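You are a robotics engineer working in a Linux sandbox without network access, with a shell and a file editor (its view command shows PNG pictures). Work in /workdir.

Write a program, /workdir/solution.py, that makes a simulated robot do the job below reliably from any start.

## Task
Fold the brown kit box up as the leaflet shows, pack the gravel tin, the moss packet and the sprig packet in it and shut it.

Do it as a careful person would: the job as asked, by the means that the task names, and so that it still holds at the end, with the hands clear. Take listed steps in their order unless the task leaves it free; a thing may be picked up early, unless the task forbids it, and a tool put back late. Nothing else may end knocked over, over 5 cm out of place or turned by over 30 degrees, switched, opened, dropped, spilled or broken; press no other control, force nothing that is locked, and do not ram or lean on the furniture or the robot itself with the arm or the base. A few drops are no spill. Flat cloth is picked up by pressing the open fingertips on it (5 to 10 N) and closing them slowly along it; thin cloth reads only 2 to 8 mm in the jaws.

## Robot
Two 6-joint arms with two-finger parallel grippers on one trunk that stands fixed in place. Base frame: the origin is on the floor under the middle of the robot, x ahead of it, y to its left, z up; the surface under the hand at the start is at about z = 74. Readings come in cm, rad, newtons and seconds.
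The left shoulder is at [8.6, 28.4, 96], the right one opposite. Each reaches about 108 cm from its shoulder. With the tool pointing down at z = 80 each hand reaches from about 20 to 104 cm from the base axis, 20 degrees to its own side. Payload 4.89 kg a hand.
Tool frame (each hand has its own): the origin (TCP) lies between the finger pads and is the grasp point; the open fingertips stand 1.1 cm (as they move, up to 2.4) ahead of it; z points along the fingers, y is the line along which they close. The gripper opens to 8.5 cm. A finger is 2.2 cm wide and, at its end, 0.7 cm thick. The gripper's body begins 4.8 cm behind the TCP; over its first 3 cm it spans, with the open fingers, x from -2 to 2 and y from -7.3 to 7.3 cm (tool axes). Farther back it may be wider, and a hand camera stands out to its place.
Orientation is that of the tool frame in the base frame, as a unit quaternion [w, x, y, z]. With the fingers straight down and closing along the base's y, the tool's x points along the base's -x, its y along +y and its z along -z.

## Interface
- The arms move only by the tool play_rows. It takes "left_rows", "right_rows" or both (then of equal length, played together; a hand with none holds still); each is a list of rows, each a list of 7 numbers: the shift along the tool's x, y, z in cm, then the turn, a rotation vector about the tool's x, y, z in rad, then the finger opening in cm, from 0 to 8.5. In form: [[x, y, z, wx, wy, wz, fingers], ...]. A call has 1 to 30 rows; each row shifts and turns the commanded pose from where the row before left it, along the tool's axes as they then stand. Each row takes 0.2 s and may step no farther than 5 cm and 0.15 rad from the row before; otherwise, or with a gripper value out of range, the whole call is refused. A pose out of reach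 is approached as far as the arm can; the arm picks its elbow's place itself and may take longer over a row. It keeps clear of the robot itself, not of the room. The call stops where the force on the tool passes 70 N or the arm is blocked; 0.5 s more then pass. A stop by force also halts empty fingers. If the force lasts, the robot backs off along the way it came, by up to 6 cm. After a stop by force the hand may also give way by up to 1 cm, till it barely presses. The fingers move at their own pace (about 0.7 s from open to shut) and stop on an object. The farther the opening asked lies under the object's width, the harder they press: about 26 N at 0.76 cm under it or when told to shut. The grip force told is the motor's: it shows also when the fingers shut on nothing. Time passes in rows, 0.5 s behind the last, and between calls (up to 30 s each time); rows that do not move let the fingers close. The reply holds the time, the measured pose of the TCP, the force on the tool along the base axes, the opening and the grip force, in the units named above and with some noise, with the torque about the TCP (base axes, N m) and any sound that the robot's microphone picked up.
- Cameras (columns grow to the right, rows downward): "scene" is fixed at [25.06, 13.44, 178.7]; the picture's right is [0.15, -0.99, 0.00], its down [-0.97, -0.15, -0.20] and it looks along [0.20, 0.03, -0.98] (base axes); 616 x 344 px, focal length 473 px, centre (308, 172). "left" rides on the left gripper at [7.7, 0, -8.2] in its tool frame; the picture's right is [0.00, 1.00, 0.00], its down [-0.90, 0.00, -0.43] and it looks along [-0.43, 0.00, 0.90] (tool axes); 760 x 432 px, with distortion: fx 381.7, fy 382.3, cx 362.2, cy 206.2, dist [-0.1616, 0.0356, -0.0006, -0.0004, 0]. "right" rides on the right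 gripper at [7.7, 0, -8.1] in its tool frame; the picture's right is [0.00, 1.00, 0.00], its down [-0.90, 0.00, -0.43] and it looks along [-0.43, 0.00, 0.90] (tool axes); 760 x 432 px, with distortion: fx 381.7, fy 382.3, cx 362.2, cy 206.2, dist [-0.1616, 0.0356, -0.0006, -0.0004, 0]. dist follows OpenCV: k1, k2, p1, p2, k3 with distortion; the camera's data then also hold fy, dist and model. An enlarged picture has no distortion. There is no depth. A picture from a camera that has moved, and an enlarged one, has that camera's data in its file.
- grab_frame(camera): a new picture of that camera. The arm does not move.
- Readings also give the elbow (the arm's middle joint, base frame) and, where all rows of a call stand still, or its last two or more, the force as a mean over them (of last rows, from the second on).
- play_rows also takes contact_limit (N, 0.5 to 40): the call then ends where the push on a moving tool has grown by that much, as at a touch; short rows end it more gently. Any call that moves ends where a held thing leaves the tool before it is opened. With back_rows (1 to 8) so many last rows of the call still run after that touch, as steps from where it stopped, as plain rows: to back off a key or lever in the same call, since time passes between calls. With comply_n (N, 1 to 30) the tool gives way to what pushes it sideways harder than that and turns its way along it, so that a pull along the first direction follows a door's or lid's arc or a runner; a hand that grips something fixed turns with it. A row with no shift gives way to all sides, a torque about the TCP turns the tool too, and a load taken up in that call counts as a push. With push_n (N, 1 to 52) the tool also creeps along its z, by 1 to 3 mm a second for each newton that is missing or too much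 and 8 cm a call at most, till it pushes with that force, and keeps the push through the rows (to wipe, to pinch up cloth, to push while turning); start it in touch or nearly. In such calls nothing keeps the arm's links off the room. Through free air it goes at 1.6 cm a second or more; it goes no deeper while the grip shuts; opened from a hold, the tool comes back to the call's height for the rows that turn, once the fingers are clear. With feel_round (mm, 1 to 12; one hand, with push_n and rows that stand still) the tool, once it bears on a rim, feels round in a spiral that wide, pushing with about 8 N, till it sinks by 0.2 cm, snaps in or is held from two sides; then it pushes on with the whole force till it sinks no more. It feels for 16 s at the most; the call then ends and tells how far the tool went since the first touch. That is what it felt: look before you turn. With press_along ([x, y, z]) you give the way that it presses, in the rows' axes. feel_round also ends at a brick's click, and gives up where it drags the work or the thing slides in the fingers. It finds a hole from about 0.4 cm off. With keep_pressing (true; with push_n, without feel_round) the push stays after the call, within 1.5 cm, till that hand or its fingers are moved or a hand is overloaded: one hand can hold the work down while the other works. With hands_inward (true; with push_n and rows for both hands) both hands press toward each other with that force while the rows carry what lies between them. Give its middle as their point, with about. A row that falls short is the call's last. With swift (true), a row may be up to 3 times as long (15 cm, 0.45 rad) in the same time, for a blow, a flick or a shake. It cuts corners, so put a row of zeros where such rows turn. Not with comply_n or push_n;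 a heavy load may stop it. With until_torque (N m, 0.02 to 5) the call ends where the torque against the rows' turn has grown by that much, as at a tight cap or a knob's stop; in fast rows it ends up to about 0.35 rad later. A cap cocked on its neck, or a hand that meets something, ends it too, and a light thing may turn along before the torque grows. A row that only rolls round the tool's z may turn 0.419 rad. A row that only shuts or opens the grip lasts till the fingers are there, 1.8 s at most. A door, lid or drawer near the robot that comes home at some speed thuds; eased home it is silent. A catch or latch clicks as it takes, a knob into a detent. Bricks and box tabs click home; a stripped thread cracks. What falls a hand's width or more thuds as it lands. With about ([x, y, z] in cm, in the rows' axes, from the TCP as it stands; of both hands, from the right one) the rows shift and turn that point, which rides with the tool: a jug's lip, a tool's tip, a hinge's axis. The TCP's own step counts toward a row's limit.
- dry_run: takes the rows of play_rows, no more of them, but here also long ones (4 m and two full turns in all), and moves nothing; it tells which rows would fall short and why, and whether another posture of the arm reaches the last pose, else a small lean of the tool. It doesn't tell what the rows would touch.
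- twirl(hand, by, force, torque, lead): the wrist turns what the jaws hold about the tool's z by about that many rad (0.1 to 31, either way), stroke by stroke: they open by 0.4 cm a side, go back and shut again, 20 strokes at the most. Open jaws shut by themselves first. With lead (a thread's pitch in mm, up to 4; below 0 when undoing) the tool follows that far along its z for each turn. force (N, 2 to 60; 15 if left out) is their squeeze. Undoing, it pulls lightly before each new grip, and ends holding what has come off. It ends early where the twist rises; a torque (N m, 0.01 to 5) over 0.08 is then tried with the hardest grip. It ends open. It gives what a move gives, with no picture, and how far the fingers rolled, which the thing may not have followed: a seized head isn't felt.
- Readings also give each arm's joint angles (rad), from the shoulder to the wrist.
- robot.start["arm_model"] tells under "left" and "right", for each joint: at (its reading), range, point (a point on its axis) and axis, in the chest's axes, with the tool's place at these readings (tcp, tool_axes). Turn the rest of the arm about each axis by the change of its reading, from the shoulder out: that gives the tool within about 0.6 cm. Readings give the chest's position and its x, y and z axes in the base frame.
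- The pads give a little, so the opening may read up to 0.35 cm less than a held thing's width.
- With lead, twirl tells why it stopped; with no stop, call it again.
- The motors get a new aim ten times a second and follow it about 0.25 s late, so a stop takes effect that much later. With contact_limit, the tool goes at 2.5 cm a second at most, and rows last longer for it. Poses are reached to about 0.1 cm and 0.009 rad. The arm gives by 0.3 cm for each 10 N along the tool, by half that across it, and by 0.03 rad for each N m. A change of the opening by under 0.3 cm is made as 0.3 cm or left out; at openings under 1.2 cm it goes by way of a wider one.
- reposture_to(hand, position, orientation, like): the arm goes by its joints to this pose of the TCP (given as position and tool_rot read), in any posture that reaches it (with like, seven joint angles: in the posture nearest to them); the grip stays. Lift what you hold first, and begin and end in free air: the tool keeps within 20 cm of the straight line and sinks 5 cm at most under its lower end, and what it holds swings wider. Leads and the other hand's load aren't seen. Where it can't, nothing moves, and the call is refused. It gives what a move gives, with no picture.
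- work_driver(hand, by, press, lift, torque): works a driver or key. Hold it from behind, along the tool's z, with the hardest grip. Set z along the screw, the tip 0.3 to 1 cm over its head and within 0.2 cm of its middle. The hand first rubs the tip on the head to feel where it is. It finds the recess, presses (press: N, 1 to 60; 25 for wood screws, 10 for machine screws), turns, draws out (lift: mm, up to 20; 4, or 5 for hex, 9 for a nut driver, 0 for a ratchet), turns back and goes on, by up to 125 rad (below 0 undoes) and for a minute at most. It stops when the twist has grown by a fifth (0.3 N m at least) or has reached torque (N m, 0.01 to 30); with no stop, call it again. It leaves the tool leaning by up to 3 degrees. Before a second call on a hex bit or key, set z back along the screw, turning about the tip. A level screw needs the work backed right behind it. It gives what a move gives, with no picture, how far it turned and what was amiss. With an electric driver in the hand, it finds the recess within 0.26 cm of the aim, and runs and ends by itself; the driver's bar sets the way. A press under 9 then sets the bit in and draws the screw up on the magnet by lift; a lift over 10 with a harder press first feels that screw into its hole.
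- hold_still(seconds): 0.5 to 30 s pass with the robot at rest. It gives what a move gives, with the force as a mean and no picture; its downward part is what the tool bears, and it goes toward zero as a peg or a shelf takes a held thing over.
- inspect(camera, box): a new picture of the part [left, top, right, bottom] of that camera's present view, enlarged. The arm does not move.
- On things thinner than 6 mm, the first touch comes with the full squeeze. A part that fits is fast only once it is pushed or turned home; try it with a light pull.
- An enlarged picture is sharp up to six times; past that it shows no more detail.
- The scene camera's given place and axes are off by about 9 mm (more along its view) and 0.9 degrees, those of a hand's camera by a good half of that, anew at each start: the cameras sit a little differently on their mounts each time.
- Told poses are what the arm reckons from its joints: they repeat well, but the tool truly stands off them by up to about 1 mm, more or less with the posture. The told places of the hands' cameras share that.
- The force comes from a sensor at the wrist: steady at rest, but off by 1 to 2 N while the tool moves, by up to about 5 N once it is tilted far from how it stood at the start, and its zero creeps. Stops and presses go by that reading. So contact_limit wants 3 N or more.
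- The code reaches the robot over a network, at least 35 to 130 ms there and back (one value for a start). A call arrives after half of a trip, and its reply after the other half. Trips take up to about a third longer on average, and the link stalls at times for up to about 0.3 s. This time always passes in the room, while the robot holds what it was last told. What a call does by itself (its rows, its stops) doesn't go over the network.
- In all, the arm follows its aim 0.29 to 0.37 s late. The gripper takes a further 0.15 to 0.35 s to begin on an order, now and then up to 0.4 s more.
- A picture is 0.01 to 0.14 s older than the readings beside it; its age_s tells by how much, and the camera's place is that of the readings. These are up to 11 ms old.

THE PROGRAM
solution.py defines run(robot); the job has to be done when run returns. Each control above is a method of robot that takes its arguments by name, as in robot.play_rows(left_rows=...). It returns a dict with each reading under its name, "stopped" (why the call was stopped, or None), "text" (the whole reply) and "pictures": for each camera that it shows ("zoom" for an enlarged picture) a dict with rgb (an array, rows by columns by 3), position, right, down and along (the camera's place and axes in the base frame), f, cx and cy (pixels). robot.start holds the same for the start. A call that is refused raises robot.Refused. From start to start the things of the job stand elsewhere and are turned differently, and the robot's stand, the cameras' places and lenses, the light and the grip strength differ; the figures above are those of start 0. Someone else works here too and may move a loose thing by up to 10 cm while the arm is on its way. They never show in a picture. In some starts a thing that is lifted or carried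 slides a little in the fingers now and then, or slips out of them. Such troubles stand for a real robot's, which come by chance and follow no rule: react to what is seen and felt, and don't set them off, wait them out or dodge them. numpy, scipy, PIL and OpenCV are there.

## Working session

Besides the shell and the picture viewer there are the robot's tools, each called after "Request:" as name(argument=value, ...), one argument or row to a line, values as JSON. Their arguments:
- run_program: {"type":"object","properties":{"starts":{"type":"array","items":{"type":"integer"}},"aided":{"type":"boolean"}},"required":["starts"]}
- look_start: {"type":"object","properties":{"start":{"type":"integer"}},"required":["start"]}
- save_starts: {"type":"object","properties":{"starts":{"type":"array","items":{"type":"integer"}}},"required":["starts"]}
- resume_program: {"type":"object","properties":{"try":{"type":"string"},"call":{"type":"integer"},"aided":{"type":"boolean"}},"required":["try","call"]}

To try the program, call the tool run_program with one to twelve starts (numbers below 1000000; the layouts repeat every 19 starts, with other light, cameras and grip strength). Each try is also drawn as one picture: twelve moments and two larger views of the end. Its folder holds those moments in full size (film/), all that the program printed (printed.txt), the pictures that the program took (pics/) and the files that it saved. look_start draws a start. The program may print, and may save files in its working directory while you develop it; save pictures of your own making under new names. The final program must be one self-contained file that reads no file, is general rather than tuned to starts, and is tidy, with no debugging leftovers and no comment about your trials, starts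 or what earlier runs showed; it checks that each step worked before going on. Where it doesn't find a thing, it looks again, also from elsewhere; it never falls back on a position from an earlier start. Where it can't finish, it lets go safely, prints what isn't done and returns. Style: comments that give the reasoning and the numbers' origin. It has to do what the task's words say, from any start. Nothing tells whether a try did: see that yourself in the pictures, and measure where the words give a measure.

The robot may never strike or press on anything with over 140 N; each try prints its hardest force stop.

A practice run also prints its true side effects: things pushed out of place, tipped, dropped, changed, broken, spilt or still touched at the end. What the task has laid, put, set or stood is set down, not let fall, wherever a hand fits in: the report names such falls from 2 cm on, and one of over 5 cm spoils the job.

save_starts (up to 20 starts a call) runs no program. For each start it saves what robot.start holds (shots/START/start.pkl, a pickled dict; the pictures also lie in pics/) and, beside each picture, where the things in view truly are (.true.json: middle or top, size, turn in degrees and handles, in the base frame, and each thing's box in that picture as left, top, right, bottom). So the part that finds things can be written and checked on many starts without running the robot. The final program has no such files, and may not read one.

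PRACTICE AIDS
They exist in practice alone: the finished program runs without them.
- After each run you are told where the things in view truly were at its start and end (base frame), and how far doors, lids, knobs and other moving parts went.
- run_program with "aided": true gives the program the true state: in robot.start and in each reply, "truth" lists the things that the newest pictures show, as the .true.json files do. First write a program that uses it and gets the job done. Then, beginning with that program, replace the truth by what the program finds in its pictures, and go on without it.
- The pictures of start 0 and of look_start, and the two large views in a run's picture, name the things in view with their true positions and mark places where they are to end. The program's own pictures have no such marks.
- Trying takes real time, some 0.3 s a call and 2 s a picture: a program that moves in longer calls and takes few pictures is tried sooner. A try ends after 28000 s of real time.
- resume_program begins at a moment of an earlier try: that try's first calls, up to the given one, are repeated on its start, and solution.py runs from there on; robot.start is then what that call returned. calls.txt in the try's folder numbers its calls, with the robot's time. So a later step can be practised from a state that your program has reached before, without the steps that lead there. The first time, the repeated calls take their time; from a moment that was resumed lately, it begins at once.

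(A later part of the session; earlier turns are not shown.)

```bash
cd /workdir; ls; wc -l src/*
```

```text
dev
mk.py
mk.sh
pics
runs
shots
solution.py
src
start0
   91 src/a_head.py
  166 src/b_arms.py
   90 src/c_shapes.py
  187 src/d_eyes.py
  145 src/e_scene.py
  646 src/f_job.py
 1325 total
```

```bash
cd /workdir; cat src/a_head.py src/b_arms.py
```

```text
"""Fold the brown kit box as the leaflet shows, pack the three things in it and shut it.

Lengths are cm, forces N and angles degrees unless a name says otherwise.

The box frame has its origin on the table under the middle of the box's floor, y toward the
lid and z up. Once the blank is squared up, x points away from the robot and y to its left.
"""

import re
from collections import namedtuple

import cv2
import numpy as np
from scipy.optimize import least_squares
from scipy.spatial.transform import Rotation

X, Y, Z = np.eye(3)
HANDS = ("left", "right")


class Trouble(Exception):
    """A move or a step did not go as planned."""


# ---------------------------------------------------------------- geometry

Pose = namedtuple("Pose", "position rotation opening")


def vec(*values):
    return np.array(values, float)


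def cos(degrees):
    return np.cos(np.radians(degrees))


def sin(degrees):
    return np.sin(np.radians(degrees))


def turn(axis, degrees):
    return Rotation.from_rotvec(np.radians(degrees) * np.asarray(axis, float)).as_matrix()


def tool(camera, lean_x=0.0, lean_y=0.0):
    """Fingers down, the camera on the side `camera`, the wrist leaning toward +x and +y.

    The camera is never put on the +x side, where the wrist joint runs out of travel.
    """
    upright = np.column_stack([camera, np.cross(-Z, camera), -Z])
    return turn(vec(-lean_y, lean_x, 0), 1) @ upright


def tip_ahead(opening):
    """How far the fingertips stand ahead of the TCP: 1.1 cm open, 2.35 cm shut.

    Each finger swings on a 5.7 cm link, so its tip follows an arc between the two.
    """
    return 1.09 + 0.92 * (np.sqrt(5.705**2 - (opening / 2 - 0.5) ** 2) - 4.3)


class Frame:
    """A level frame on the table top."""

    def __init__(self, x, y, yaw, table_z):
        self.x, self.y, self.yaw, self.table_z = x, y, yaw, table_z
        self.origin = vec(x, y, table_z)
        self.rotation = turn(Z, yaw)

    def to_base(self, points):
        return np.asarray(points, float) @ self.rotation.T + self.origin

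    def from_base(self, points):
        return (np.asarray(points, float) - self.origin) @ self.rotation

    def tip(self, point, rotation, opening, finger=0):
        """The pose that puts the fingertips at `point`.

        With finger = +1 or -1 it is the inner edge of the finger on that side of the tool's y.
        """
        rotation = self.rotation @ rotation
        reach = vec(0, finger * opening / 2, tip_ahead(opening))
        return Pose(self.to_base(point) - rotation @ reach, rotation, opening)

    def gap(self, other):
        """How far the frames differ at the worst, 20 cm from the middle (the box's size)."""
        return (np.hypot(self.x - other.x, self.y - other.y)
                + 20 * abs(np.radians(self.yaw - other.yaw)))


# ---------------------------------------------------------------- arms

def too_close(hand, pose):
    """The level shift that the wrist lacks to be clear of its own arm's base; mostly none.

    The wrist, 24.2 cm behind the TCP, has to stay 28.5 cm from the first joint's axis.
    """
    wrist = pose.position - 24.2 * pose.rotation[:, 2]
    outward = (wrist - vec(6, 42 if hand == "left" else -42, 0)) * (1, 1, 0)
    radius = np.linalg.norm(outward)
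    return max(0, 30 - radius) * outward / radius


class Arms:
    """Moves the hands along absolute poses; the robot itself takes only relative rows."""

    ROWS_PER_CALL = 30
    TURN_PER_ROW = 0.13  # rad; a row may turn 0.15

    def __init__(self, robot):
        self.robot = robot
        self.reply = robot.start
        self.clicks = 0
        self.aim = {hand: self.measured(hand) for hand in HANDS}

    def measured(self, hand):
        w, x, y, z = self.reply[hand + "_tool_rot"]
        return Pose(vec(*self.reply[hand + "_position"]),
                    Rotation.from_quat([x, y, z, w]).as_matrix(),
                    float(np.clip(self.width(hand), 0, 8.5)))

    def width(self, hand):
        return self.reply[hand + "_grip_width"]

    def force(self, hand):
        return vec(*self.reply[hand + "_wrist_force"])

    def fingertips(self, hand, finger=0):
        position, rotation, opening = self.measured(hand)
        return position + rotation @ vec(0, finger * opening / 2, tip_ahead(opening))

    def sync(self, hand):
        """Take the measured pose for the commanded one: true after a stop, and in free air."""
        self.aim[hand] = self.measured(hand)._replace(opening=self.aim[hand].opening)

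    def note(self, reply):
        self.reply = reply
        for line in reply["text"].splitlines():
            if line.startswith("heard"):
                self.clicks += line.count("click")

    def wait(self, seconds=0.5):
        self.note(self.robot.hold_still(seconds=seconds))

    def picture(self, hand):
        return self.robot.grab_frame(camera=hand)["pictures"][hand]

    def cut_into_rows(self, paths, step):
        """One pose per row and hand; the hands pass their n-th waypoints together."""
        last = {hand: self.aim[hand] for hand in paths}
        poses = {hand: [] for hand in paths}
        for index in range(max(map(len, paths.values()))):
            goal = {hand: path[min(index, len(path) - 1)] for hand, path in paths.items()}
            shift = {hand: goal[hand].position - last[hand].position for hand in paths}
            twist = {hand: Rotation.from_matrix(last[hand].rotation.T @ goal[hand].rotation)
                     .as_rotvec() for hand in paths}
            count = int(np.ceil(max(1, *(np.linalg.norm(s) / step for s in shift.values()),
                                    *(np.linalg.norm(t) / self.TURN_PER_ROW
                                      for t in twist.values()))))
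            for hand in paths:
                poses[hand] += [
                    Pose(last[hand].position + part * shift[hand],
                         last[hand].rotation @ Rotation.from_rotvec(part * twist[hand]).as_matrix(),
                         goal[hand].opening)
                    for part in np.arange(1, count + 1) / count]
            last = goal
        return poses

    def rows(self, hand, poses):
        rows, last = [], self.aim[hand]
        for pose in poses:
            shift = last.rotation.T @ (pose.position - last.position)
            twist = Rotation.from_matrix(last.rotation.T @ pose.rotation).as_rotvec()
            rows.append([float(value) for value in (*shift, *twist, pose.opening)])
            last = pose
        return rows

    def move(self, step=4.0, touch=None, carrying=False, **paths):
        """Follow a pose or a list of poses with one hand or both, `step` cm a row.

        With `touch` (N) the move ends at a contact of that force, and tells whether it did.
        Card that leaves the pads also stops a call, as a thing lost; unless the hand is
        `carrying` something, that is harmless and the path goes on.
        """
        paths = {hand: [path] if isinstance(path, Pose) else list(path)
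                 for hand, path in paths.items()}
        poses = self.cut_into_rows(paths, step)
        options = {} if touch is None else {"contact_limit": touch}
        for _ in range(40):
            chunk = {hand: poses[hand][:self.ROWS_PER_CALL] for hand in poses}
            rows = {hand + "_rows": self.rows(hand, chunk[hand]) for hand in chunk}
            self.note(self.robot.play_rows(**rows, **options))
            stopped = self.reply["stopped"]
            short = re.search(r".*out of reach.*", self.reply["text"])
            in_row = re.search(r"row (\d+)", stopped or "")
            done = int(in_row.group(1)) - 1 if in_row else self.ROWS_PER_CALL - 1
            for hand in chunk:
                self.aim[hand] = chunk[hand][min(done, len(chunk[hand]) - 1)]
                if stopped or short:
                    self.sync(hand)
            if short:
                raise Trouble(short.group(0))
            if not stopped:
                poses = {hand: poses[hand][self.ROWS_PER_CALL:] for hand in poses}
                if not any(poses.values()):
                    return False
            elif touch is not None and "as much as was asked" in stopped:
                return True
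            elif "left the tool" in stopped and not carrying:
                poses = self.cut_into_rows({hand: poses[hand][done:] for hand in poses}, 4.5)
            else:
                raise Trouble(stopped)
        raise Trouble("the arm keeps stopping")

    def go(self, hand, path, **options):
        return self.move(**{hand: path}, **options)

    def travel(self, **goals):
        """Go through free air and come to rest there, which clears the aims of old errors.

        A half turn is made with the camera passing the robot's side.
        """
        paths = {}
        for hand, goal in goals.items():
            start, paths[hand] = self.aim[hand], [goal]
            bearings = [np.degrees(np.arctan2(pose.rotation[1, 0], pose.rotation[0, 0])) % 360
                        for pose in (start, goal)]
            if np.ptp(bearings) > 150:
                paths[hand].insert(0, Pose((start.position + goal.position) / 2,
                                           turn(Z, np.mean(bearings)) @ tool(X), goal.opening))
        self.move(**paths)
        self.wait()
        for hand in goals:
            self.sync(hand)

    def grip(self, hand, opening):
        self.go(hand, [self.aim[hand]._replace(opening=opening)] * 2)

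    def shift(self, hand, offset, **options):
        aim = self.aim[hand]
        return self.go(hand, aim._replace(position=aim.position + offset), **options)

    def press(self, hand, force):
        """Push straight down with `force` and keep it up while the other hand works."""
        _, rotation, opening = self.aim[hand]
        self.note(self.robot.play_rows(
            **{hand + "_rows": [[0, 0, 0, 0, 0, 0, float(opening)]] * 5}, push_n=force,
            keep_pressing=True, press_along=[float(value) for value in rotation.T @ -Z]))
        self.sync(hand)

    def ease_off(self, hand, offset):
        """Back away by `offset` from a press, which left the aim deeper than it is known."""
        self.shift(hand, offset)
        self.sync(hand)
```

```bash
cd /workdir; sed -n 1,330p src/f_job.py
```

```text
# ---------------------------------------------------------------- the job

class Job:
    """The leaflet's steps, each with the looks and checks that go with it."""

    def __init__(self, robot):
        self.arms = Arms(robot)
        self.scene = Scene()
        self.set_down = set()  # the items that the hand has laid in the box

    # ---- looking

    def tip(self, point, rotation, opening, finger=0):
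        return self.scene.box.tip(point, rotation, opening, finger)

    def fingertips(self, hand, finger=0):
        return self.scene.box.from_base(self.arms.fingertips(hand, finger))

    def views(self, *hands):
        return [View(self.arms.picture(hand), hand, self.scene.mounts) for hand in hands]

    def hover(self, poses, hands=HANDS, creases=()):
        """Go to `poses()` and look; if the box is not where it was, follow it and look again."""
        for _ in range(3):
            self.arms.travel(**{hand: pose._replace(position=pose.position + too_close(hand, pose))
                                for hand, pose in poses().items()})
            if self.scene.fit_box(self.views(*hands), creases) < 1.5:
                return
        raise Trouble("the box keeps moving")

    def overview(self, creases=()):
        self.hover(lambda: dict(left=self.tip((2, 28, 28), tool(Y), 8.5),
                                right=self.tip((2, -16, 28), tool(-Y), 8.5)), creases=creases)

    def survey(self):
        """Look over the whole table, first toward its near edge and then toward its back."""
        table, views = Frame(0, 0, 0, self.scene.table_z), []
        for y, lean in ((40, 14), (25, -3)):
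            self.arms.travel(left=table.tip((38, y, 44), tool(-X, lean), 8.5),
                             right=table.tip((38, y - 52, 44), tool(-X, lean), 8.5))
            views += self.views(*HANDS)
        self.scene.search_box(views)
        for name in ITEMS:
            self.scene.find_item(views, name)
        self.scene.measure_room(views)

    def calibrate(self):
        """Views far apart at one heading show a camera's roll, other headings its shift, and
        low ones tell shift from tilt."""
        views = []
        for left, right in (((0, 38, 26, tool(-X, 15)), (0, 0, 26, tool(-X, 15))),
                            ((0, 0, 26, tool(-X, 15)), (0, -38, 26, tool(-X, 15))),
                            ((0, 28, 26, tool(Y)), (0, -16, 26, tool(-Y))),
                            ((0, 36, 12, tool(Y)), (0, -15, 12, tool(-Y))),
                            ((0, 24, 14, tool(-Y)), (0, -14, 14, tool(Y)))):
            self.arms.travel(left=self.tip(left[:3], left[3], 8.5),
                             right=self.tip(right[:3], right[3], 8.5))
            views += self.views(*HANDS)
        self.scene.calibrate(views)

    # ---- placing the blank

    def work_place(self, y):
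        """Square to the robot, at a handy 46 cm if that leaves table beside each side wall.

        A finger needs 16 cm from the middle; 3 cm more are for the errors of seeing and sliding.
        """
        near, far = self.scene.near_edge, self.scene.far_limit
        room = min(19, (far - near) / 2)
        return Frame(np.clip(46, near + room, far - room), y, 0, self.scene.table_z)

    def slide_blank(self, goal):
        """Push the blank over the table under both hands' open pads, set far apart."""
        arms, scene, box = self.arms, self.scene, self.scene.box
        start, end = vec(box.x, box.y, box.yaw), vec(goal.x, goal.y, goal.yaw)
        # The pads creep over the card by a fifth of their way, and so go that much farther.
        way = [Frame(*(start + part * (end - start)), 0) for part in np.linspace(0, 1.2, 9)]
        paths = {}
        for hand, side, places in (("left", 1, range(28, 7, -4)), ("right", -1, [-13])):
            for y in places:
                spot = vec(3, y, 0)
                # The fingers fold along their closing line, so they are dragged across it.
                heading = (way[-1].to_base(spot) - way[0].to_base(spot)) @ way[4].rotation
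                heading *= np.sign(heading @ vec(-1, 0.3 * side, 0)) / np.linalg.norm(heading)
                path = [frame.tip(spot, tool(heading), 8.5) for frame in way]
                if not any(too_close(hand, pose).any() for pose in path):
                    break
            self.touch_card(hand, spot[:2], tool(heading), 8.5)
            # The arm gives 0.3 cm to 10 N, so aiming 0.7 cm too low presses with about 20 N.
            paths[hand] = [pose._replace(position=pose.position
                                         + (arms.fingertips(hand)[2] - 0.7) * Z) for pose in path]
        scene.table_z = np.mean([arms.fingertips(hand)[2] for hand in HANDS]) - CARD
        arms.move(step=0.5, touch=40, **paths)
        arms.move(**{hand: arms.aim[hand]._replace(position=arms.aim[hand].position + 9 * Z)
                     for hand in HANDS})
        scene.box = Frame(*end, scene.table_z)

    def square_up(self):
        """Bring the blank to where both arms reach all round it, clear of the items."""
        scene = self.scene
        x = self.work_place(0).x
        in_line = [y for name in scene.items for item_x, y, _ in scene.item_outline(name)
                   if abs(item_x - x) < 16]
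        goal = self.work_place(np.clip(max(in_line, default=0) - FRONT_END + 4, 22, 28))
        for slides in range(8):
            self.hover(lambda: dict(left=self.tip((2, 28, 18), tool(Y), 8.5),
                                    right=self.tip((2, -12, 18), tool(-Y), 8.5)))
            if slides and scene.box.gap(goal) < 2:
                return
            # Turned first and carried sideways after, the lid keeps off what stands behind it.
            askew = abs(scene.box.yaw) > 12
            self.slide_blank(self.work_place(min(goal.y, scene.box.y + 4)) if askew else goal)
        raise Trouble("the blank does not slide")

    # ---- ways of handling card

    def touch_card(self, hand, spot, rotation, opening):
        self.arms.travel(**{hand: self.tip((*spot, 9), rotation, opening)})
        if (self.arms.go(hand, self.tip((*spot, 1.6), rotation, opening), step=0.5, touch=12)
                or not self.arms.go(hand, self.tip((*spot, -0.6), rotation, opening),
                                    step=0.15, touch=4)):
            raise Trouble("the card is not felt where it is seen")

    def hold_down(self, hand, spot, lean, force, opening):
        """Press the card onto the table with both fingertips, leaning out of the way."""
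        self.touch_card(hand, spot, tool(np.sign(lean) * Y, 0, lean), opening)
        self.arms.press(hand, force)

    def crease(self, hand, hinge, outward, length, rotation, angle, opening=8.5):
        """Raise a flat panel with the inner face of one finger and fold it over to `angle`.

        No finger gets under card that lies flat, so the pad is pressed against the panel's cut
        edge and takes it up by friction. Once the panel stays up a little, the finger goes
        under it. After six seconds at `angle` the crease keeps 0.6 of it.
        """
        arms = self.arms
        finger = int(np.sign(rotation[:, 1] @ outward))

        def at(reach, height, lean=5):
            return self.tip(vec(*hinge, height) + reach * outward,
                            turn(np.cross(Z, outward), lean) @ rotation, opening, finger)

        arms.go(hand, [at(length + 0.7, 9), at(length + 0.7, 0.6)])
        arms.go(hand, at(length + 0.7, -0.3), step=0.1, touch=3)
        ground = max(self.fingertips(hand, finger)[2], -0.08)
        unloaded = arms.force(hand)
        # The tip scrapes along the table, or it would ride over the edge. 11 N on the edge
        # lifts the panel and stays under the 15 N at which the held card starts to slide.
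        radius = length - 0.5
        arms.go(hand, [at(length + 0.6, ground - 0.15), at(radius, ground - 0.15)], step=0.2)
        for _ in range(3):
            missing = 11 - (arms.force(hand) - unloaded) @ self.scene.box.rotation @ outward
            if abs(missing) < 1.5:
                break
            radius -= np.clip(missing / 24, -0.4, 0.4)  # arm and pad give 1 cm to 24 N
            arms.go(hand, at(radius, ground - 0.15), step=0.15)
        arms.go(hand, [at(radius * cos(a), ground + radius * sin(a))
                       for a in np.linspace(3, 70, 24)], step=0.5)
        arms.go(hand, [at(length * cos(70) + 0.8, length * sin(70) + 0.3),
                       at(length + 0.5, length * sin(70)), at(length + 0.5, 0.9)], step=1.5)
        radius, face = length - 1.1, CARD / 2
        up = [at(length * cos(a) + face * sin(a), max(0.9, length * sin(a) - 1.1))
              for a in np.arange(30, 91, 7.5)]
        over = [at(radius * cos(a) + face * sin(a), face + radius * sin(a) - face * cos(a),
                   np.interp(a, (90, 160), (5, 10))) for a in np.linspace(90, angle, 9)]
        arms.go(hand, up + over[1:], step=1)
        arms.wait(6)
        arms.go(hand, over[-2::-1] + [at(1.5, length - 1), at(1.5, 9)], step=1.5)

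    def fold_ear(self, hand, sx, sy, lean, end):
        """Sweep an ear in to the angle `end` with the shut fingers, round its side wall.

        At 3 cm over the table the knuckles pass above the wall, which leans out 0.7 cm there.
        """
        hinge, rotation = vec(sx * (HALF_X + 0.7), sy * EAR_HINGE, 3), tool(sy * Y, lean)
        corners = vec(*[(1.1 * u, half * v, -back) for u in (1, -1) for v in (1, -1)
                        for half, back in ((0.7, 0), (1.25, 0.6), (1.25, 2.3 / cos(lean)))])

        def at(angle, gap=0.0, lift=0.0):
            along = vec(-sx * sin(angle), sy * cos(angle), 0)
            outer = vec(sx * cos(angle), sy * sin(angle), 0)
            return self.tip(hinge + touching(corners @ rotation.T, along, outer, 4.2)
                            + gap * outer + lift * Z, rotation, 0)

        self.arms.go(hand, [at(0, 1.5, 7), at(0, 1.5)])
        self.arms.go(hand, [at(a) for a in np.linspace(0, end, 19)], step=1)
        self.arms.wait(6)
        self.arms.go(hand, [at(a) for a in np.linspace(end, 70, 6)] + [at(70, 0.3, 7)], step=2)

    def pinch(self, hand, point, rotation, thickness):
        """Take a standing wall between the pads."""
        arms = self.arms
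        arms.travel(**{hand: self.tip(point - 9 * rotation[:, 2], rotation, 3)})
        if arms.go(hand, self.tip(point, rotation, 3), step=0.5, touch=8):
            raise Trouble("a finger has landed on the wall it was to take")
        arms.go(hand, [self.tip(point, rotation, 0)] * 4)
        self.check_pinch(hand, thickness)

    def check_pinch(self, hand, thickness):
        if not thickness - 0.2 < self.arms.width(hand) < thickness + 0.4:
            raise Trouble("the wall is not between the fingers")

    def unpinch(self, hand, distance=9):
        self.arms.grip(hand, 3)
        self.arms.sync(hand)
        self.arms.shift(hand, -distance * self.arms.aim[hand].rotation[:, 2])

    def rocked(self, point, rotation, pivot, angle):
        """The pose of a hand that pinches the box at `point` and tips it about an edge along x."""
        tipped = turn(X, angle)
        return self.tip(pivot + tipped @ (point - pivot), tipped @ rotation, 0)

    # ---- the leaflet's steps

    def look_from_front(self, creases=()):
        self.arms.travel(right=self.tip((0, -18, 16), tool(-Y), 8.5))
        if self.scene.fit_box(self.views("right"), creases) > 2.5:
            raise Trouble("the box has slid from under the holding hand")

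    def raise_sides(self):
        """Step 2. The ears stop a side wall at 137 degrees, so it comes back to about 77."""
        folds = self.scene.folds
        self.hover(lambda: dict(left=self.tip((0, 6, 14), tool(Y, 0, 30), 3.5),
                                right=self.tip((0, -22, 18), tool(-Y), 8.5)), hands=["right"])
        self.hold_down("left", (0, 4), 30, 40, 3.5)
        for side, sx in SIDES.items():
            name = f"{side} side"
            for _ in range(3):
                if folds.get(name, 0) > 68:
                    break
                self.crease("right", (sx * HALF_X, -4), sx * X, WALL, tool(-Y), 137)
                folds[name] = 77
                self.look_from_front([name])
            if folds[name] < 68:
                raise Trouble(f"the {name} does not stay up")

    def fold_front_ears(self):
        """Step 3, in front."""
        for side, sx in SIDES.items():
            self.fold_ear("right", sx, -1, 0, 146)
            self.scene.folds[f"{side} front ear"] = 85
            self.look_from_front([f"{side} front ear"])
        self.arms.ease_off("left", 12 * Z)

    def fold_back_ears(self):
        """Step 3, at the back. At the near ear the left wrist leans away from its own arm."""
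        self.hover(lambda: dict(left=self.tip((0, 30, 18), tool(Y), 8.5),
                                right=self.tip((0, -4, 14), tool(-Y, 0, -30), 6)), hands=["left"])
        self.hold_down("right", (0, -2), -30, 30, 6)
        for side, sx in SIDES.items():
            self.fold_ear("left", sx, 1, 0 if sx > 0 else 20, 160)
            self.scene.folds[f"{side} back ear"] = 89
            self.arms.travel(left=self.tip((0, 30, 18), tool(Y), 8.5))
            self.scene.fit_box(self.views("left"), [f"{side} back ear"])
        self.arms.ease_off("right", 12 * Z)

    def roll_front_wall(self):
        """Steps 4 to 6: the front wall up, over the ears, and its tabs into the floor's slots."""
        arms, folds = self.arms, self.scene.folds
        holder, grip_point = tool(Y, 0, 30), vec(HALF_X, 2, 2.3)
        self.hover(lambda: dict(left=self.tip((9.9, 4, 12), holder, 4),
                                right=self.tip((0, -22, 18), tool(-Y), 8.5)), hands=["right"])
        arms.travel(right=self.tip((-1, -25, 12), tool(-X, 0, -30), 0))
        # The far side is held upright all the while, or the front wall would slip between the
        # two splayed sides.
        arms.go("left", self.tip((9.9, 2, 8), holder, 4))
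        if arms.go("left", self.tip((9.9, 2, 2.3), holder, 4), step=0.5, touch=8):
            raise Trouble("a finger has landed on the far side")
        arms.go("left", [self.tip(grip_point, holder, 2.5)] + [self.tip(grip_point, holder, 0)] * 4)
        self.check_pinch("left", CARD)

        # Tipping the tray back by 9 degrees lifts the front end 4.8 cm: room for a finger.
        def tipped(angles):
            return [self.rocked(grip_point, holder, vec(0, HALF_Y, 0), -a) for a in angles]

        slanted = tool(-X, 0, -30)
        arms.go("left", tipped((3, 6, 9)), step=0.5)
        arms.go("right", [self.tip((-1, -24, 6), slanted, 0), self.tip((-1, -21.5, 1.6), slanted, 0),
                          self.tip((-1, -20.3, 0.8), slanted, 0)], step=1.5)
        arms.go("left", tipped((6, 3, 0)), step=0.3)
        arms.press("left", 15)

        def raising(angle):
            along, outer = vec(0, -cos(angle), sin(angle)), vec(0, -sin(angle), -cos(angle))
            return self.tip(vec(-1, -HALF_Y, CARD / 2) + 9.7 * along + CARD / 2 * outer
                            - 0.8 * slanted[:, 1], slanted, 0)

        def rolling(angle):
            rotation = tool(-X, 0, np.interp(angle, (0, 90), (-30, 0)))
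            along, outer = vec(0, sin(angle), cos(angle)), vec(0, -cos(angle), sin(angle))
            hinge = vec(-1, -HALF_Y + 0.67 * sin(angle / 2), 5.46 + 0.67 * cos(angle / 2))
            corners = vec(*[(0, half * v, -back) for v in (1, -1)
                            for half, back in ((0.7, 0), (1.25, 0.6))])
            return self.tip(hinge + touching(corners @ rotation.T, along, outer, 3.5), rotation, 0)

        upright = tool(-X)
        arms.go("right", [raising(a) for a in range(15, 91, 5)]
                + [rolling(a) for a in range(5, 81, 5)], step=1)
        # The wall would spring out if let go, so the inner finger keeps it down while the hand
        # opens, and then rolls it down while the outer finger stands behind the front wall.
        arms.go("right", self.tip((-1, -5.6, 6), upright, 0), step=0.4)
        for opening in (1.4, 2.8, 4.3):
            arms.go("right", self.tip((-1, -6, 6), upright, opening, 1), step=0.3)
        arms.go("right", self.tip((-1, -6.05, 1.9), upright, 4.3, 1), step=0.4)
        clicks = arms.clicks
        for opening, height in ((3, 1.5), (2, 1.6)):
            arms.go("right", self.tip((-1, -10, height), upright, opening, -1), step=0.3)
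        # The tabs drag on the floor unless the hand rises a little as it shuts.
        for height in (1.9, 2.2, 2.5, 2.8):
            arms.go("right", [self.tip((-1, -9.15, height), upright, 0)] * 3, step=0.15)
            if arms.width("right") < 1.25:
                break
        else:
            raise Trouble("the inner wall does not come up to the front wall")
        # The pads, sliding down the pinched wall at about 33 N, draw the tabs into the slots.
        for _ in range(4):
            arms.grip("right", 1.6)
            arms.go("right", [self.tip((-1, -9.35, 3.4), upright, 1.6)]
                    + [self.tip((-1, -9.35, 3.4), upright, 0)] * 4, step=0.5)
            arms.go("right", self.tip((-1, -9.5, 0.4), upright, 0), step=0.15)
            arms.go("right", self.tip((-1, -9.35, 1.5), upright, 0))
            if arms.clicks >= clicks + 2:
                break
        arms.grip("right", 4)
        arms.go("right", [self.tip((-1, -9.15, 8), upright, 4)]
                + [self.tip((-1, -8.9, 8), upright, 0)] * 4 + [self.tip((-1, -8.9, 6.2), upright, 0)])
        arms.go("right", self.tip((-1, -8.9, 4.1), upright, 0), step=0.1, touch=38)
        arms.wait(4)
        arms.go("right", self.tip((-1, -8.9, 10), upright, 0))
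        self.unpinch("left")
```

```bash
cd /workdir; sed -n 330,646p src/f_job.py
```

```text
        self.unpinch("left")
        if arms.clicks < clicks + 2:
            raise Trouble("the tabs have not clicked into their slots")
        folds.update(dict.fromkeys(["far side", "near side", "far front ear", "near front ear",
                                    "front wall", "wall top", "inner wall"], 90))

    def raise_back_wall(self):
        """Step 7. Pushing on the lid would bend the lid's own crease instead, so the lid stays
        on the table and the tray is stood up over the back wall's crease and let down again.

        The left hand keeps the crease on the table. The half newton metre that it takes would
        turn the card between the pads, so the right hand pushes from under the floor.
        """
        arms, point, rotation = self.arms, vec(HALF_X, 7.2, 1.9), tool(Y, 0, -45)
        lifter = tool(-X, 0, -40)

        def rocking(angles):
            return [self.rocked(point - 0.1 * Z, rotation, vec(0, HALF_Y, 0.05), -a) for a in angles]

        def lifting(angles):
            # The floor's front edge lies on the finger's flank at first, later on its tip.
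            return [self.tip(vec(-3, HALF_Y, 0) + turn(X, -a)
                             @ (0, -17.4, -np.interp(a, (20, 35, 50, 90), (2.6, 1.85, 1.25, 0.6))),
                             lifter, 0) for a in angles]

        self.overview()
        aside = self.tip((-3, -36, 16), lifter, 0)
        arms.travel(right=aside)
        self.pinch("left", point, rotation, CARD)
        arms.go("left", rocking(range(0, 21, 5)), step=0.5)
        arms.go("right", self.tip((-3, -14, 5), lifter, 0))
        arms.go("right", [self.tip((-3, y, 1.1), lifter, 0) for y in (-11.5, -9)] + lifting([20]),
                step=1)
        arms.move(left=rocking(range(20, 93, 4)), right=lifting(range(20, 93, 4)), step=1.5)
        arms.wait(6)
        arms.go("right", [self.tip((-3, -12, 22), lifter, 0), aside])
        arms.go("left", rocking(range(90, -1, -5)), step=0.5)
        self.unpinch("left")
        self.scene.folds.update({"back wall": 30, "lid": 0})
        self.overview(["back wall", "lid"])
        if self.scene.folds["back wall"] < 17:
            raise Trouble("the back wall has not kept its crease")

    def in_box(self, name):
        return name in self.scene.items and np.abs(
            self.scene.box.from_base(self.scene.item_outline(name))[:, :2]).max() < HALF_Y

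    def look_for(self, name):
        """Look where the item was seen last; then from higher up, and then all over the table."""
        scene, table = self.scene, Frame(0, 0, 0, self.scene.table_z)
        places = [(45, 0, 40), (45, -25, 40), (65, -25, 40), (65, 0, 40), (45, 22, 40)]
        if name in scene.items:
            x, y = scene.items[name].x, scene.items[name].y
            places = [(x, y, 14), (x - 4, y, 28)] + places
        for place in places:
            pose = table.tip(place, tool(-X), 8.5)
            self.arms.travel(right=pose._replace(position=pose.position + too_close("right", pose)))
            views = self.views("right")
            seen = [other for other in ITEMS if scene.find_item(views, other)]
            if name in seen:
                if np.hypot(scene.items[name].x - place[0], scene.items[name].y - place[1]) < 3:
                    return
                places.insert(places.index(place) + 1, (scene.items[name].x, scene.items[name].y, 14))
        raise Trouble(f"the {name} is nowhere to be seen")

    def best_grip(self, name, shift=(0, 0)):
        """The freest grip across an item, were it moved by `shift`: clearance, frame, opening."""
        scene, item, (length, width, _) = self.scene, self.scene.items[name], ITEMS[name]
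        grips = []
        for yaw in (0, 30, -30, 60, -60, 90) if length == width else [item.yaw]:
            for opening in (width + 2.5, width + 1.3):
                frame = Frame(item.x + shift[0], item.y + shift[1], yaw, scene.table_z)
                # The fingers' backs, and the links that stand out 3.5 cm over their tips.
                hand = [(x, sign * (opening / 2 + y), z) for x in (-1.3, 0, 1.3) for sign in (1, -1)
                        for y, z in ((0, 0.8), (0.6, 0.8), (1.25, 1.4), (1.65, 4.3), (2.05, 4.3))]
                grips.append((min(scene.clearance(frame.to_base(hand), name), 0.5), frame, opening))
        return max(grips, key=lambda grip: grip[0])

    def nudge(self, name):
        """Draw an item clear of its neighbours with the fingertips on its top."""
        arms, scene, item = self.arms, self.scene, self.scene.items[name]
        low, high = scene.near_edge + 6, scene.far_limit - 6

        def merit(shift):
            way = [scene.item_outline(name) + part * shift for part in (0.3, 0.6, 1)]
            if (not min(low, item.x) <= item.x + shift[0] <= max(high, item.x)
                    or scene.clearance(np.concatenate(way), name) < -0.1):
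                return -9
            return self.best_grip(name, shift)[0]

        shift = max((length * vec(cos(a), sin(a), 0) for length in (2, 4, 6)
                     for a in range(0, 360, 30)), key=merit)
        rotation = tool(shift / np.linalg.norm(shift) * (-1 if shift[0] > 0 else 1))
        table, top = Frame(item.x, item.y, 0, scene.table_z), 0.5 * shift / np.linalg.norm(shift)
        arms.travel(right=table.tip(top + 9 * Z, rotation, 0))
        arms.go("right", table.tip(top + 1.5 * Z, rotation, 0), step=0.3, touch=4)
        # The pads creep over it by a fifth of their way.
        arms.shift("right", -0.15 * Z)
        arms.shift("right", 1.2 * shift, step=0.4, touch=12)
        arms.shift("right", 9 * Z)

    def pack_item(self, name):
        arms, spot = self.arms, ITEMS[name].spot
        _, frame, opening = self.best_grip(name)
        # Close to the robot, the wrist leans away from its own arm.
        shift = too_close("right", frame.tip((0, 0, 0.8), tool(-X), opening)) @ frame.rotation
        rotation = tool(-X, *np.degrees(shift[:2] / 26))
        floor = CARD * self.in_box(name)
        arms.travel(right=frame.tip((0, 0, 8), rotation, opening))
        if arms.go("right", frame.tip((0, 0, floor + 0.8), rotation, opening), step=0.5, touch=5):
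            raise Trouble(f"a finger has landed on something beside the {name}")
        arms.grip("right", 0)
        width = arms.width("right")

        def carry(frame, points, **options):
            poses = [frame.tip(point, rotation, width)._replace(opening=0) for point in points]
            arms.go("right", poses, carrying=True, **options)
            if arms.width("right") < max(1.5, width - 0.5):
                raise Trouble(f"the {name} is not between the fingers")

        # Carried at 8.5 cm, an item clears the walls even if it sags in the fingers.
        carry(frame, [(0, 0, floor + 0.8)])
        carry(frame, [(0, 0, 8.5)], step=3)
        carry(self.scene.box, [(*spot, 8.5), (*spot, 4)], step=3)
        carry(self.scene.box, [(*spot, 0.6 + CARD)], step=0.4, touch=4)
        self.set_down.add(name)
        self.scene.items[name] = Frame(*self.scene.box.to_base((*spot, 0))[:2], self.scene.box.yaw,
                                       self.scene.table_z)
        arms.grip("right", min(width + 1.1, 8.5))
        arms.shift("right", 9 * Z)

    def pack(self):
        """The item with the most room for the fingers goes first.

        One that has merely fallen into the box goes before all: it is taken up and laid properly.
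        """
        self.overview()
        self.arms.travel(left=self.tip((2, 34, 25), tool(Y), 8.5))
        attempts = dict.fromkeys(ITEMS, 0)

        def urgency(name):
            clearance = self.best_grip(name)[0] if name in self.scene.items else -9
            return 20 * self.in_box(name) + clearance - attempts[name]

        while True:
            waiting = [name for name in ITEMS if not self.in_box(name)
                       or name not in self.set_down and attempts[name] < 5]
            if not waiting:
                return
            name = max(waiting, key=urgency)
            attempts[name] += 1
            if attempts[name] > 6:
                raise Trouble(f"the {name} does not get into the box")
            self.set_down.discard(name)
            self.look_for(name)
            try:
                if self.best_grip(name)[0] < 0 and attempts[name] % 2 or attempts[name] == 4:
                    self.nudge(name)
                    self.look_for(name)
                self.pack_item(name)
            except Trouble as trouble:
                print(f"Trying again: {trouble}")
                self.let_go()
            self.look_for(name)

    def look_from_back(self, creases=()):
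        self.arms.travel(left=self.tip((0, 42, 16), tool(Y), 8.5))
        self.scene.fit_box(self.views("left"), creases)

    def draw_tray_over(self):
        """To where the items lay, so that the left arm reaches round the lid."""
        arms, scene, point = self.arms, self.scene, (0, -9.32, 2.6)
        goal = self.work_place(-8)
        self.overview()
        self.pinch("right", vec(*point), tool(-X), 3 * CARD)
        arms.go("right", goal.tip(point, tool(-X), 0), step=2)
        self.unpinch("right")
        scene.box = goal
        self.overview()

    def fold_wings_and_flap(self):
        """Step 8, with the lid laid on the table for it.

        The wings must stand square to pass inside the side walls. The flap is left at about 63
        degrees: it then springs against the front wall and keeps the lid shut.
        """
        folds = self.scene.folds
        self.arms.travel(left=self.tip((0, 46, 22), tool(Y), 8.5))
        self.hold_down("right", (0, 19.5), -25, 40, 5)
        folds.update({"back wall": 0, "lid": 0})
        self.look_from_back()
        jobs = [("flap", (0, FLAP_HINGE), Y, FLAP_END - FLAP_HINGE, tool(-X), 110, 3)]
        jobs += [(f"{side} wing", (sx * WING_HINGE, 28), sx * X, WING_END - WING_HINGE, tool(Y),
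                  160, 8.5) for side, sx in SIDES.items()]
        for name, hinge, outward, length, rotation, angle, opening in jobs:
            for _ in range(3):
                if folds.get(name, 0) > 45:
                    break
                self.crease("left", hinge, outward, length, rotation, angle, opening)
                folds[name] = 0.575 * angle
                self.look_from_back([name])
            if folds[name] < 45:
                raise Trouble(f"the {name} does not stay up")
        self.arms.ease_off("right", 12 * Z)

    def shut(self):
        """Step 9."""
        arms, pusher = self.arms, tool(Y, 0, 45)
        back_hinge, lid_hinge = vec(0, HALF_Y, CARD / 2), vec(0, HALF_Y, CARD / 2 + WALL)
        self.overview(["back wall", "lid"])

        def tipped(angles):
            return [self.rocked(vec(0, -9.32, 2.4), tool(-X), vec(0, -9.8, 0), a) for a in angles]

        def under_end(angles):
            return [self.tip(back_hinge + 23.75 * vec(0, cos(a), sin(a)) + pusher @ (1.1, 0, 2.5),
                             pusher, 0) for a in angles]

        def behind(hinge, reach, angle):
            corners = np.outer((1.1, -1.1), pusher[:, 0])
            return self.tip(hinge + touching(corners, vec(0, cos(angle), sin(angle)),
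                                             vec(0, sin(angle), -cos(angle)), reach), pusher, 0)

        def astride(gape, out, hinge_y):
            along, outer = vec(0, -cos(gape), sin(gape)), vec(0, sin(gape), cos(gape))
            reach = FLAP_HINGE - LID_HINGE + out - 7 * cos(22)
            return self.tip(vec(0, hinge_y, lid_hinge[2]) + reach * along + CARD / 2 * outer,
                            tool(-X, 0, gape - 22), 7, 1)

        self.pinch("right", vec(0, -9.32, 2.4), tool(-X), 3 * CARD)
        arms.travel(left=self.tip((0, 40, 10), pusher, 0))
        arms.go("left", self.tip((0, 37, 2), pusher, 0))
        arms.go("right", tipped(range(2, 13, 2)), step=0.5)
        arms.go("left", under_end([9]), step=1)
        arms.move(left=under_end((10, 14, 18)), right=tipped((8, 4, 0)), step=1)
        arms.go("left", under_end(range(22, 47, 4))
                + [behind(back_hinge, 21, a) for a in range(50, 96, 5)], step=2)
        arms.go("left", [behind(lid_hinge, reach, 98) for reach in (14, 12, 10)], step=1.5)

        self.unpinch("right", 5)
        holder = tool(-Y, 0, -40)
        arms.go("right", [self.tip((0, -11, 8), holder, 0), self.tip((0, -8.5, 7), holder, 0)])
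        arms.go("right", self.tip((0, -8.5, 5), holder, 0), step=0.15, touch=3)
        arms.press("right", 10)
        arms.go("left", [behind(lid_hinge, 10, a) for a in range(100, 141, 5)], step=1.5)
        arms.wait(3)
        arms.ease_off("right", 0.6 * Z)
        arms.go("right", self.tip((0, -22, 14), holder, 0))
        arms.go("left", [behind(lid_hinge, reach, a)
                         for a, reach in ((145, 9.3), (150, 8.6), (155, 8))], step=1.5)
        arms.wait(3)

        arms.go("right", [self.tip((0, -16, 22), tool(-X), 7), astride(40, 3, HALF_Y)])
        arms.go("right", [astride(gape, 3, HALF_Y) for gape in (35, 30, 24)], step=1.5)
        backstop = tool(Y, 0, 30)
        arms.go("left", [self.tip((0, 7, 14), pusher, 0)]
                + [self.tip(point, backstop, 8.5) for point in ((0, 16, 12), (0, 14, 1))])
        arms.go("left", self.tip((0, 11.15, 1), backstop, 8.5), step=1)
        arms.go("right", [astride(24, out, 10.35) for out in (1.5, 0.5, -0.5)]
                + [astride(gape, -0.5, 10.35) for gape in (20, 16, 13, 10)], step=0.5)
        arms.go("right", [astride(gape, 2.5, 10.65) for gape in (10, 6, 3, 0, -1)], step=0.5)
        arms.wait(3)
        arms.shift("right", 10 * Z)
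        arms.go("left", [self.tip((0, 15, 3), backstop, 8.5), self.tip((0, 30, 20), backstop, 8.5)])
        self.scene.folds.update({"back wall": 88, "lid": 92, "flap": 88})
        self.overview(["back wall", "lid"])

    # ---- carrying on after trouble

    def let_go(self):
        """Set down what hangs in the fingers, open them and draw both hands back and up."""
        arms = self.arms
        for hand in HANDS:
            height = arms.fingertips(hand)[2] - self.scene.table_z
            if arms.width(hand) > arms.aim[hand].opening + 1.5 and height > 1.5:
                arms.shift(hand, (1 - height) * Z, step=0.4, touch=4)
        for hand in ("right", "left"):
            if arms.fingertips(hand)[2] - self.scene.table_z < 24:
                arms.grip(hand, min(max(arms.width(hand) + 1.5, 3), 8.5))
                arms.ease_off(hand, -8 * arms.aim[hand].rotation[:, 2])
                arms.shift(hand, max(0, self.scene.table_z + 26 - arms.fingertips(hand)[2]) * Z)

    def work(self, steps):
        """Each step has three attempts, and starts each with a fresh look."""
        for index, step in enumerate(steps):
            for _ in range(3):
                try:
                    step()
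                    break
                except (Trouble, self.arms.robot.Refused) as trouble:
                    print(f"Trouble in {step.__name__}: {trouble}")
                    self.let_go()
            else:
                print("Not done:", ", ".join(left.__name__ for left in steps[index:]))
                return
        print("The box is folded, packed and shut.")


def touching(corners, along, outer, reach):
    """Where fingertips must be, from a hinge, to touch a panel `reach` cm along its outer face.

    `corners` are the fingers' corners as seen from the tips. The contact passes smoothly from
    one corner to the next as the panel turns.
    """
    depth = -corners @ outer
    weights = np.exp(4 * (depth - depth.max()))
    contact = weights @ corners / weights.sum()
    return (reach - contact @ along) * along + (CARD / 2 + depth.max()) * outer




def run(robot):
    job = Job(robot)
    job.work([job.survey, job.square_up, job.calibrate, job.raise_sides, job.fold_front_ears,
              job.fold_back_ears, job.roll_front_wall, job.raise_back_wall, job.pack,
              job.draw_tray_over, job.fold_wings_and_flap, job.shut])
```

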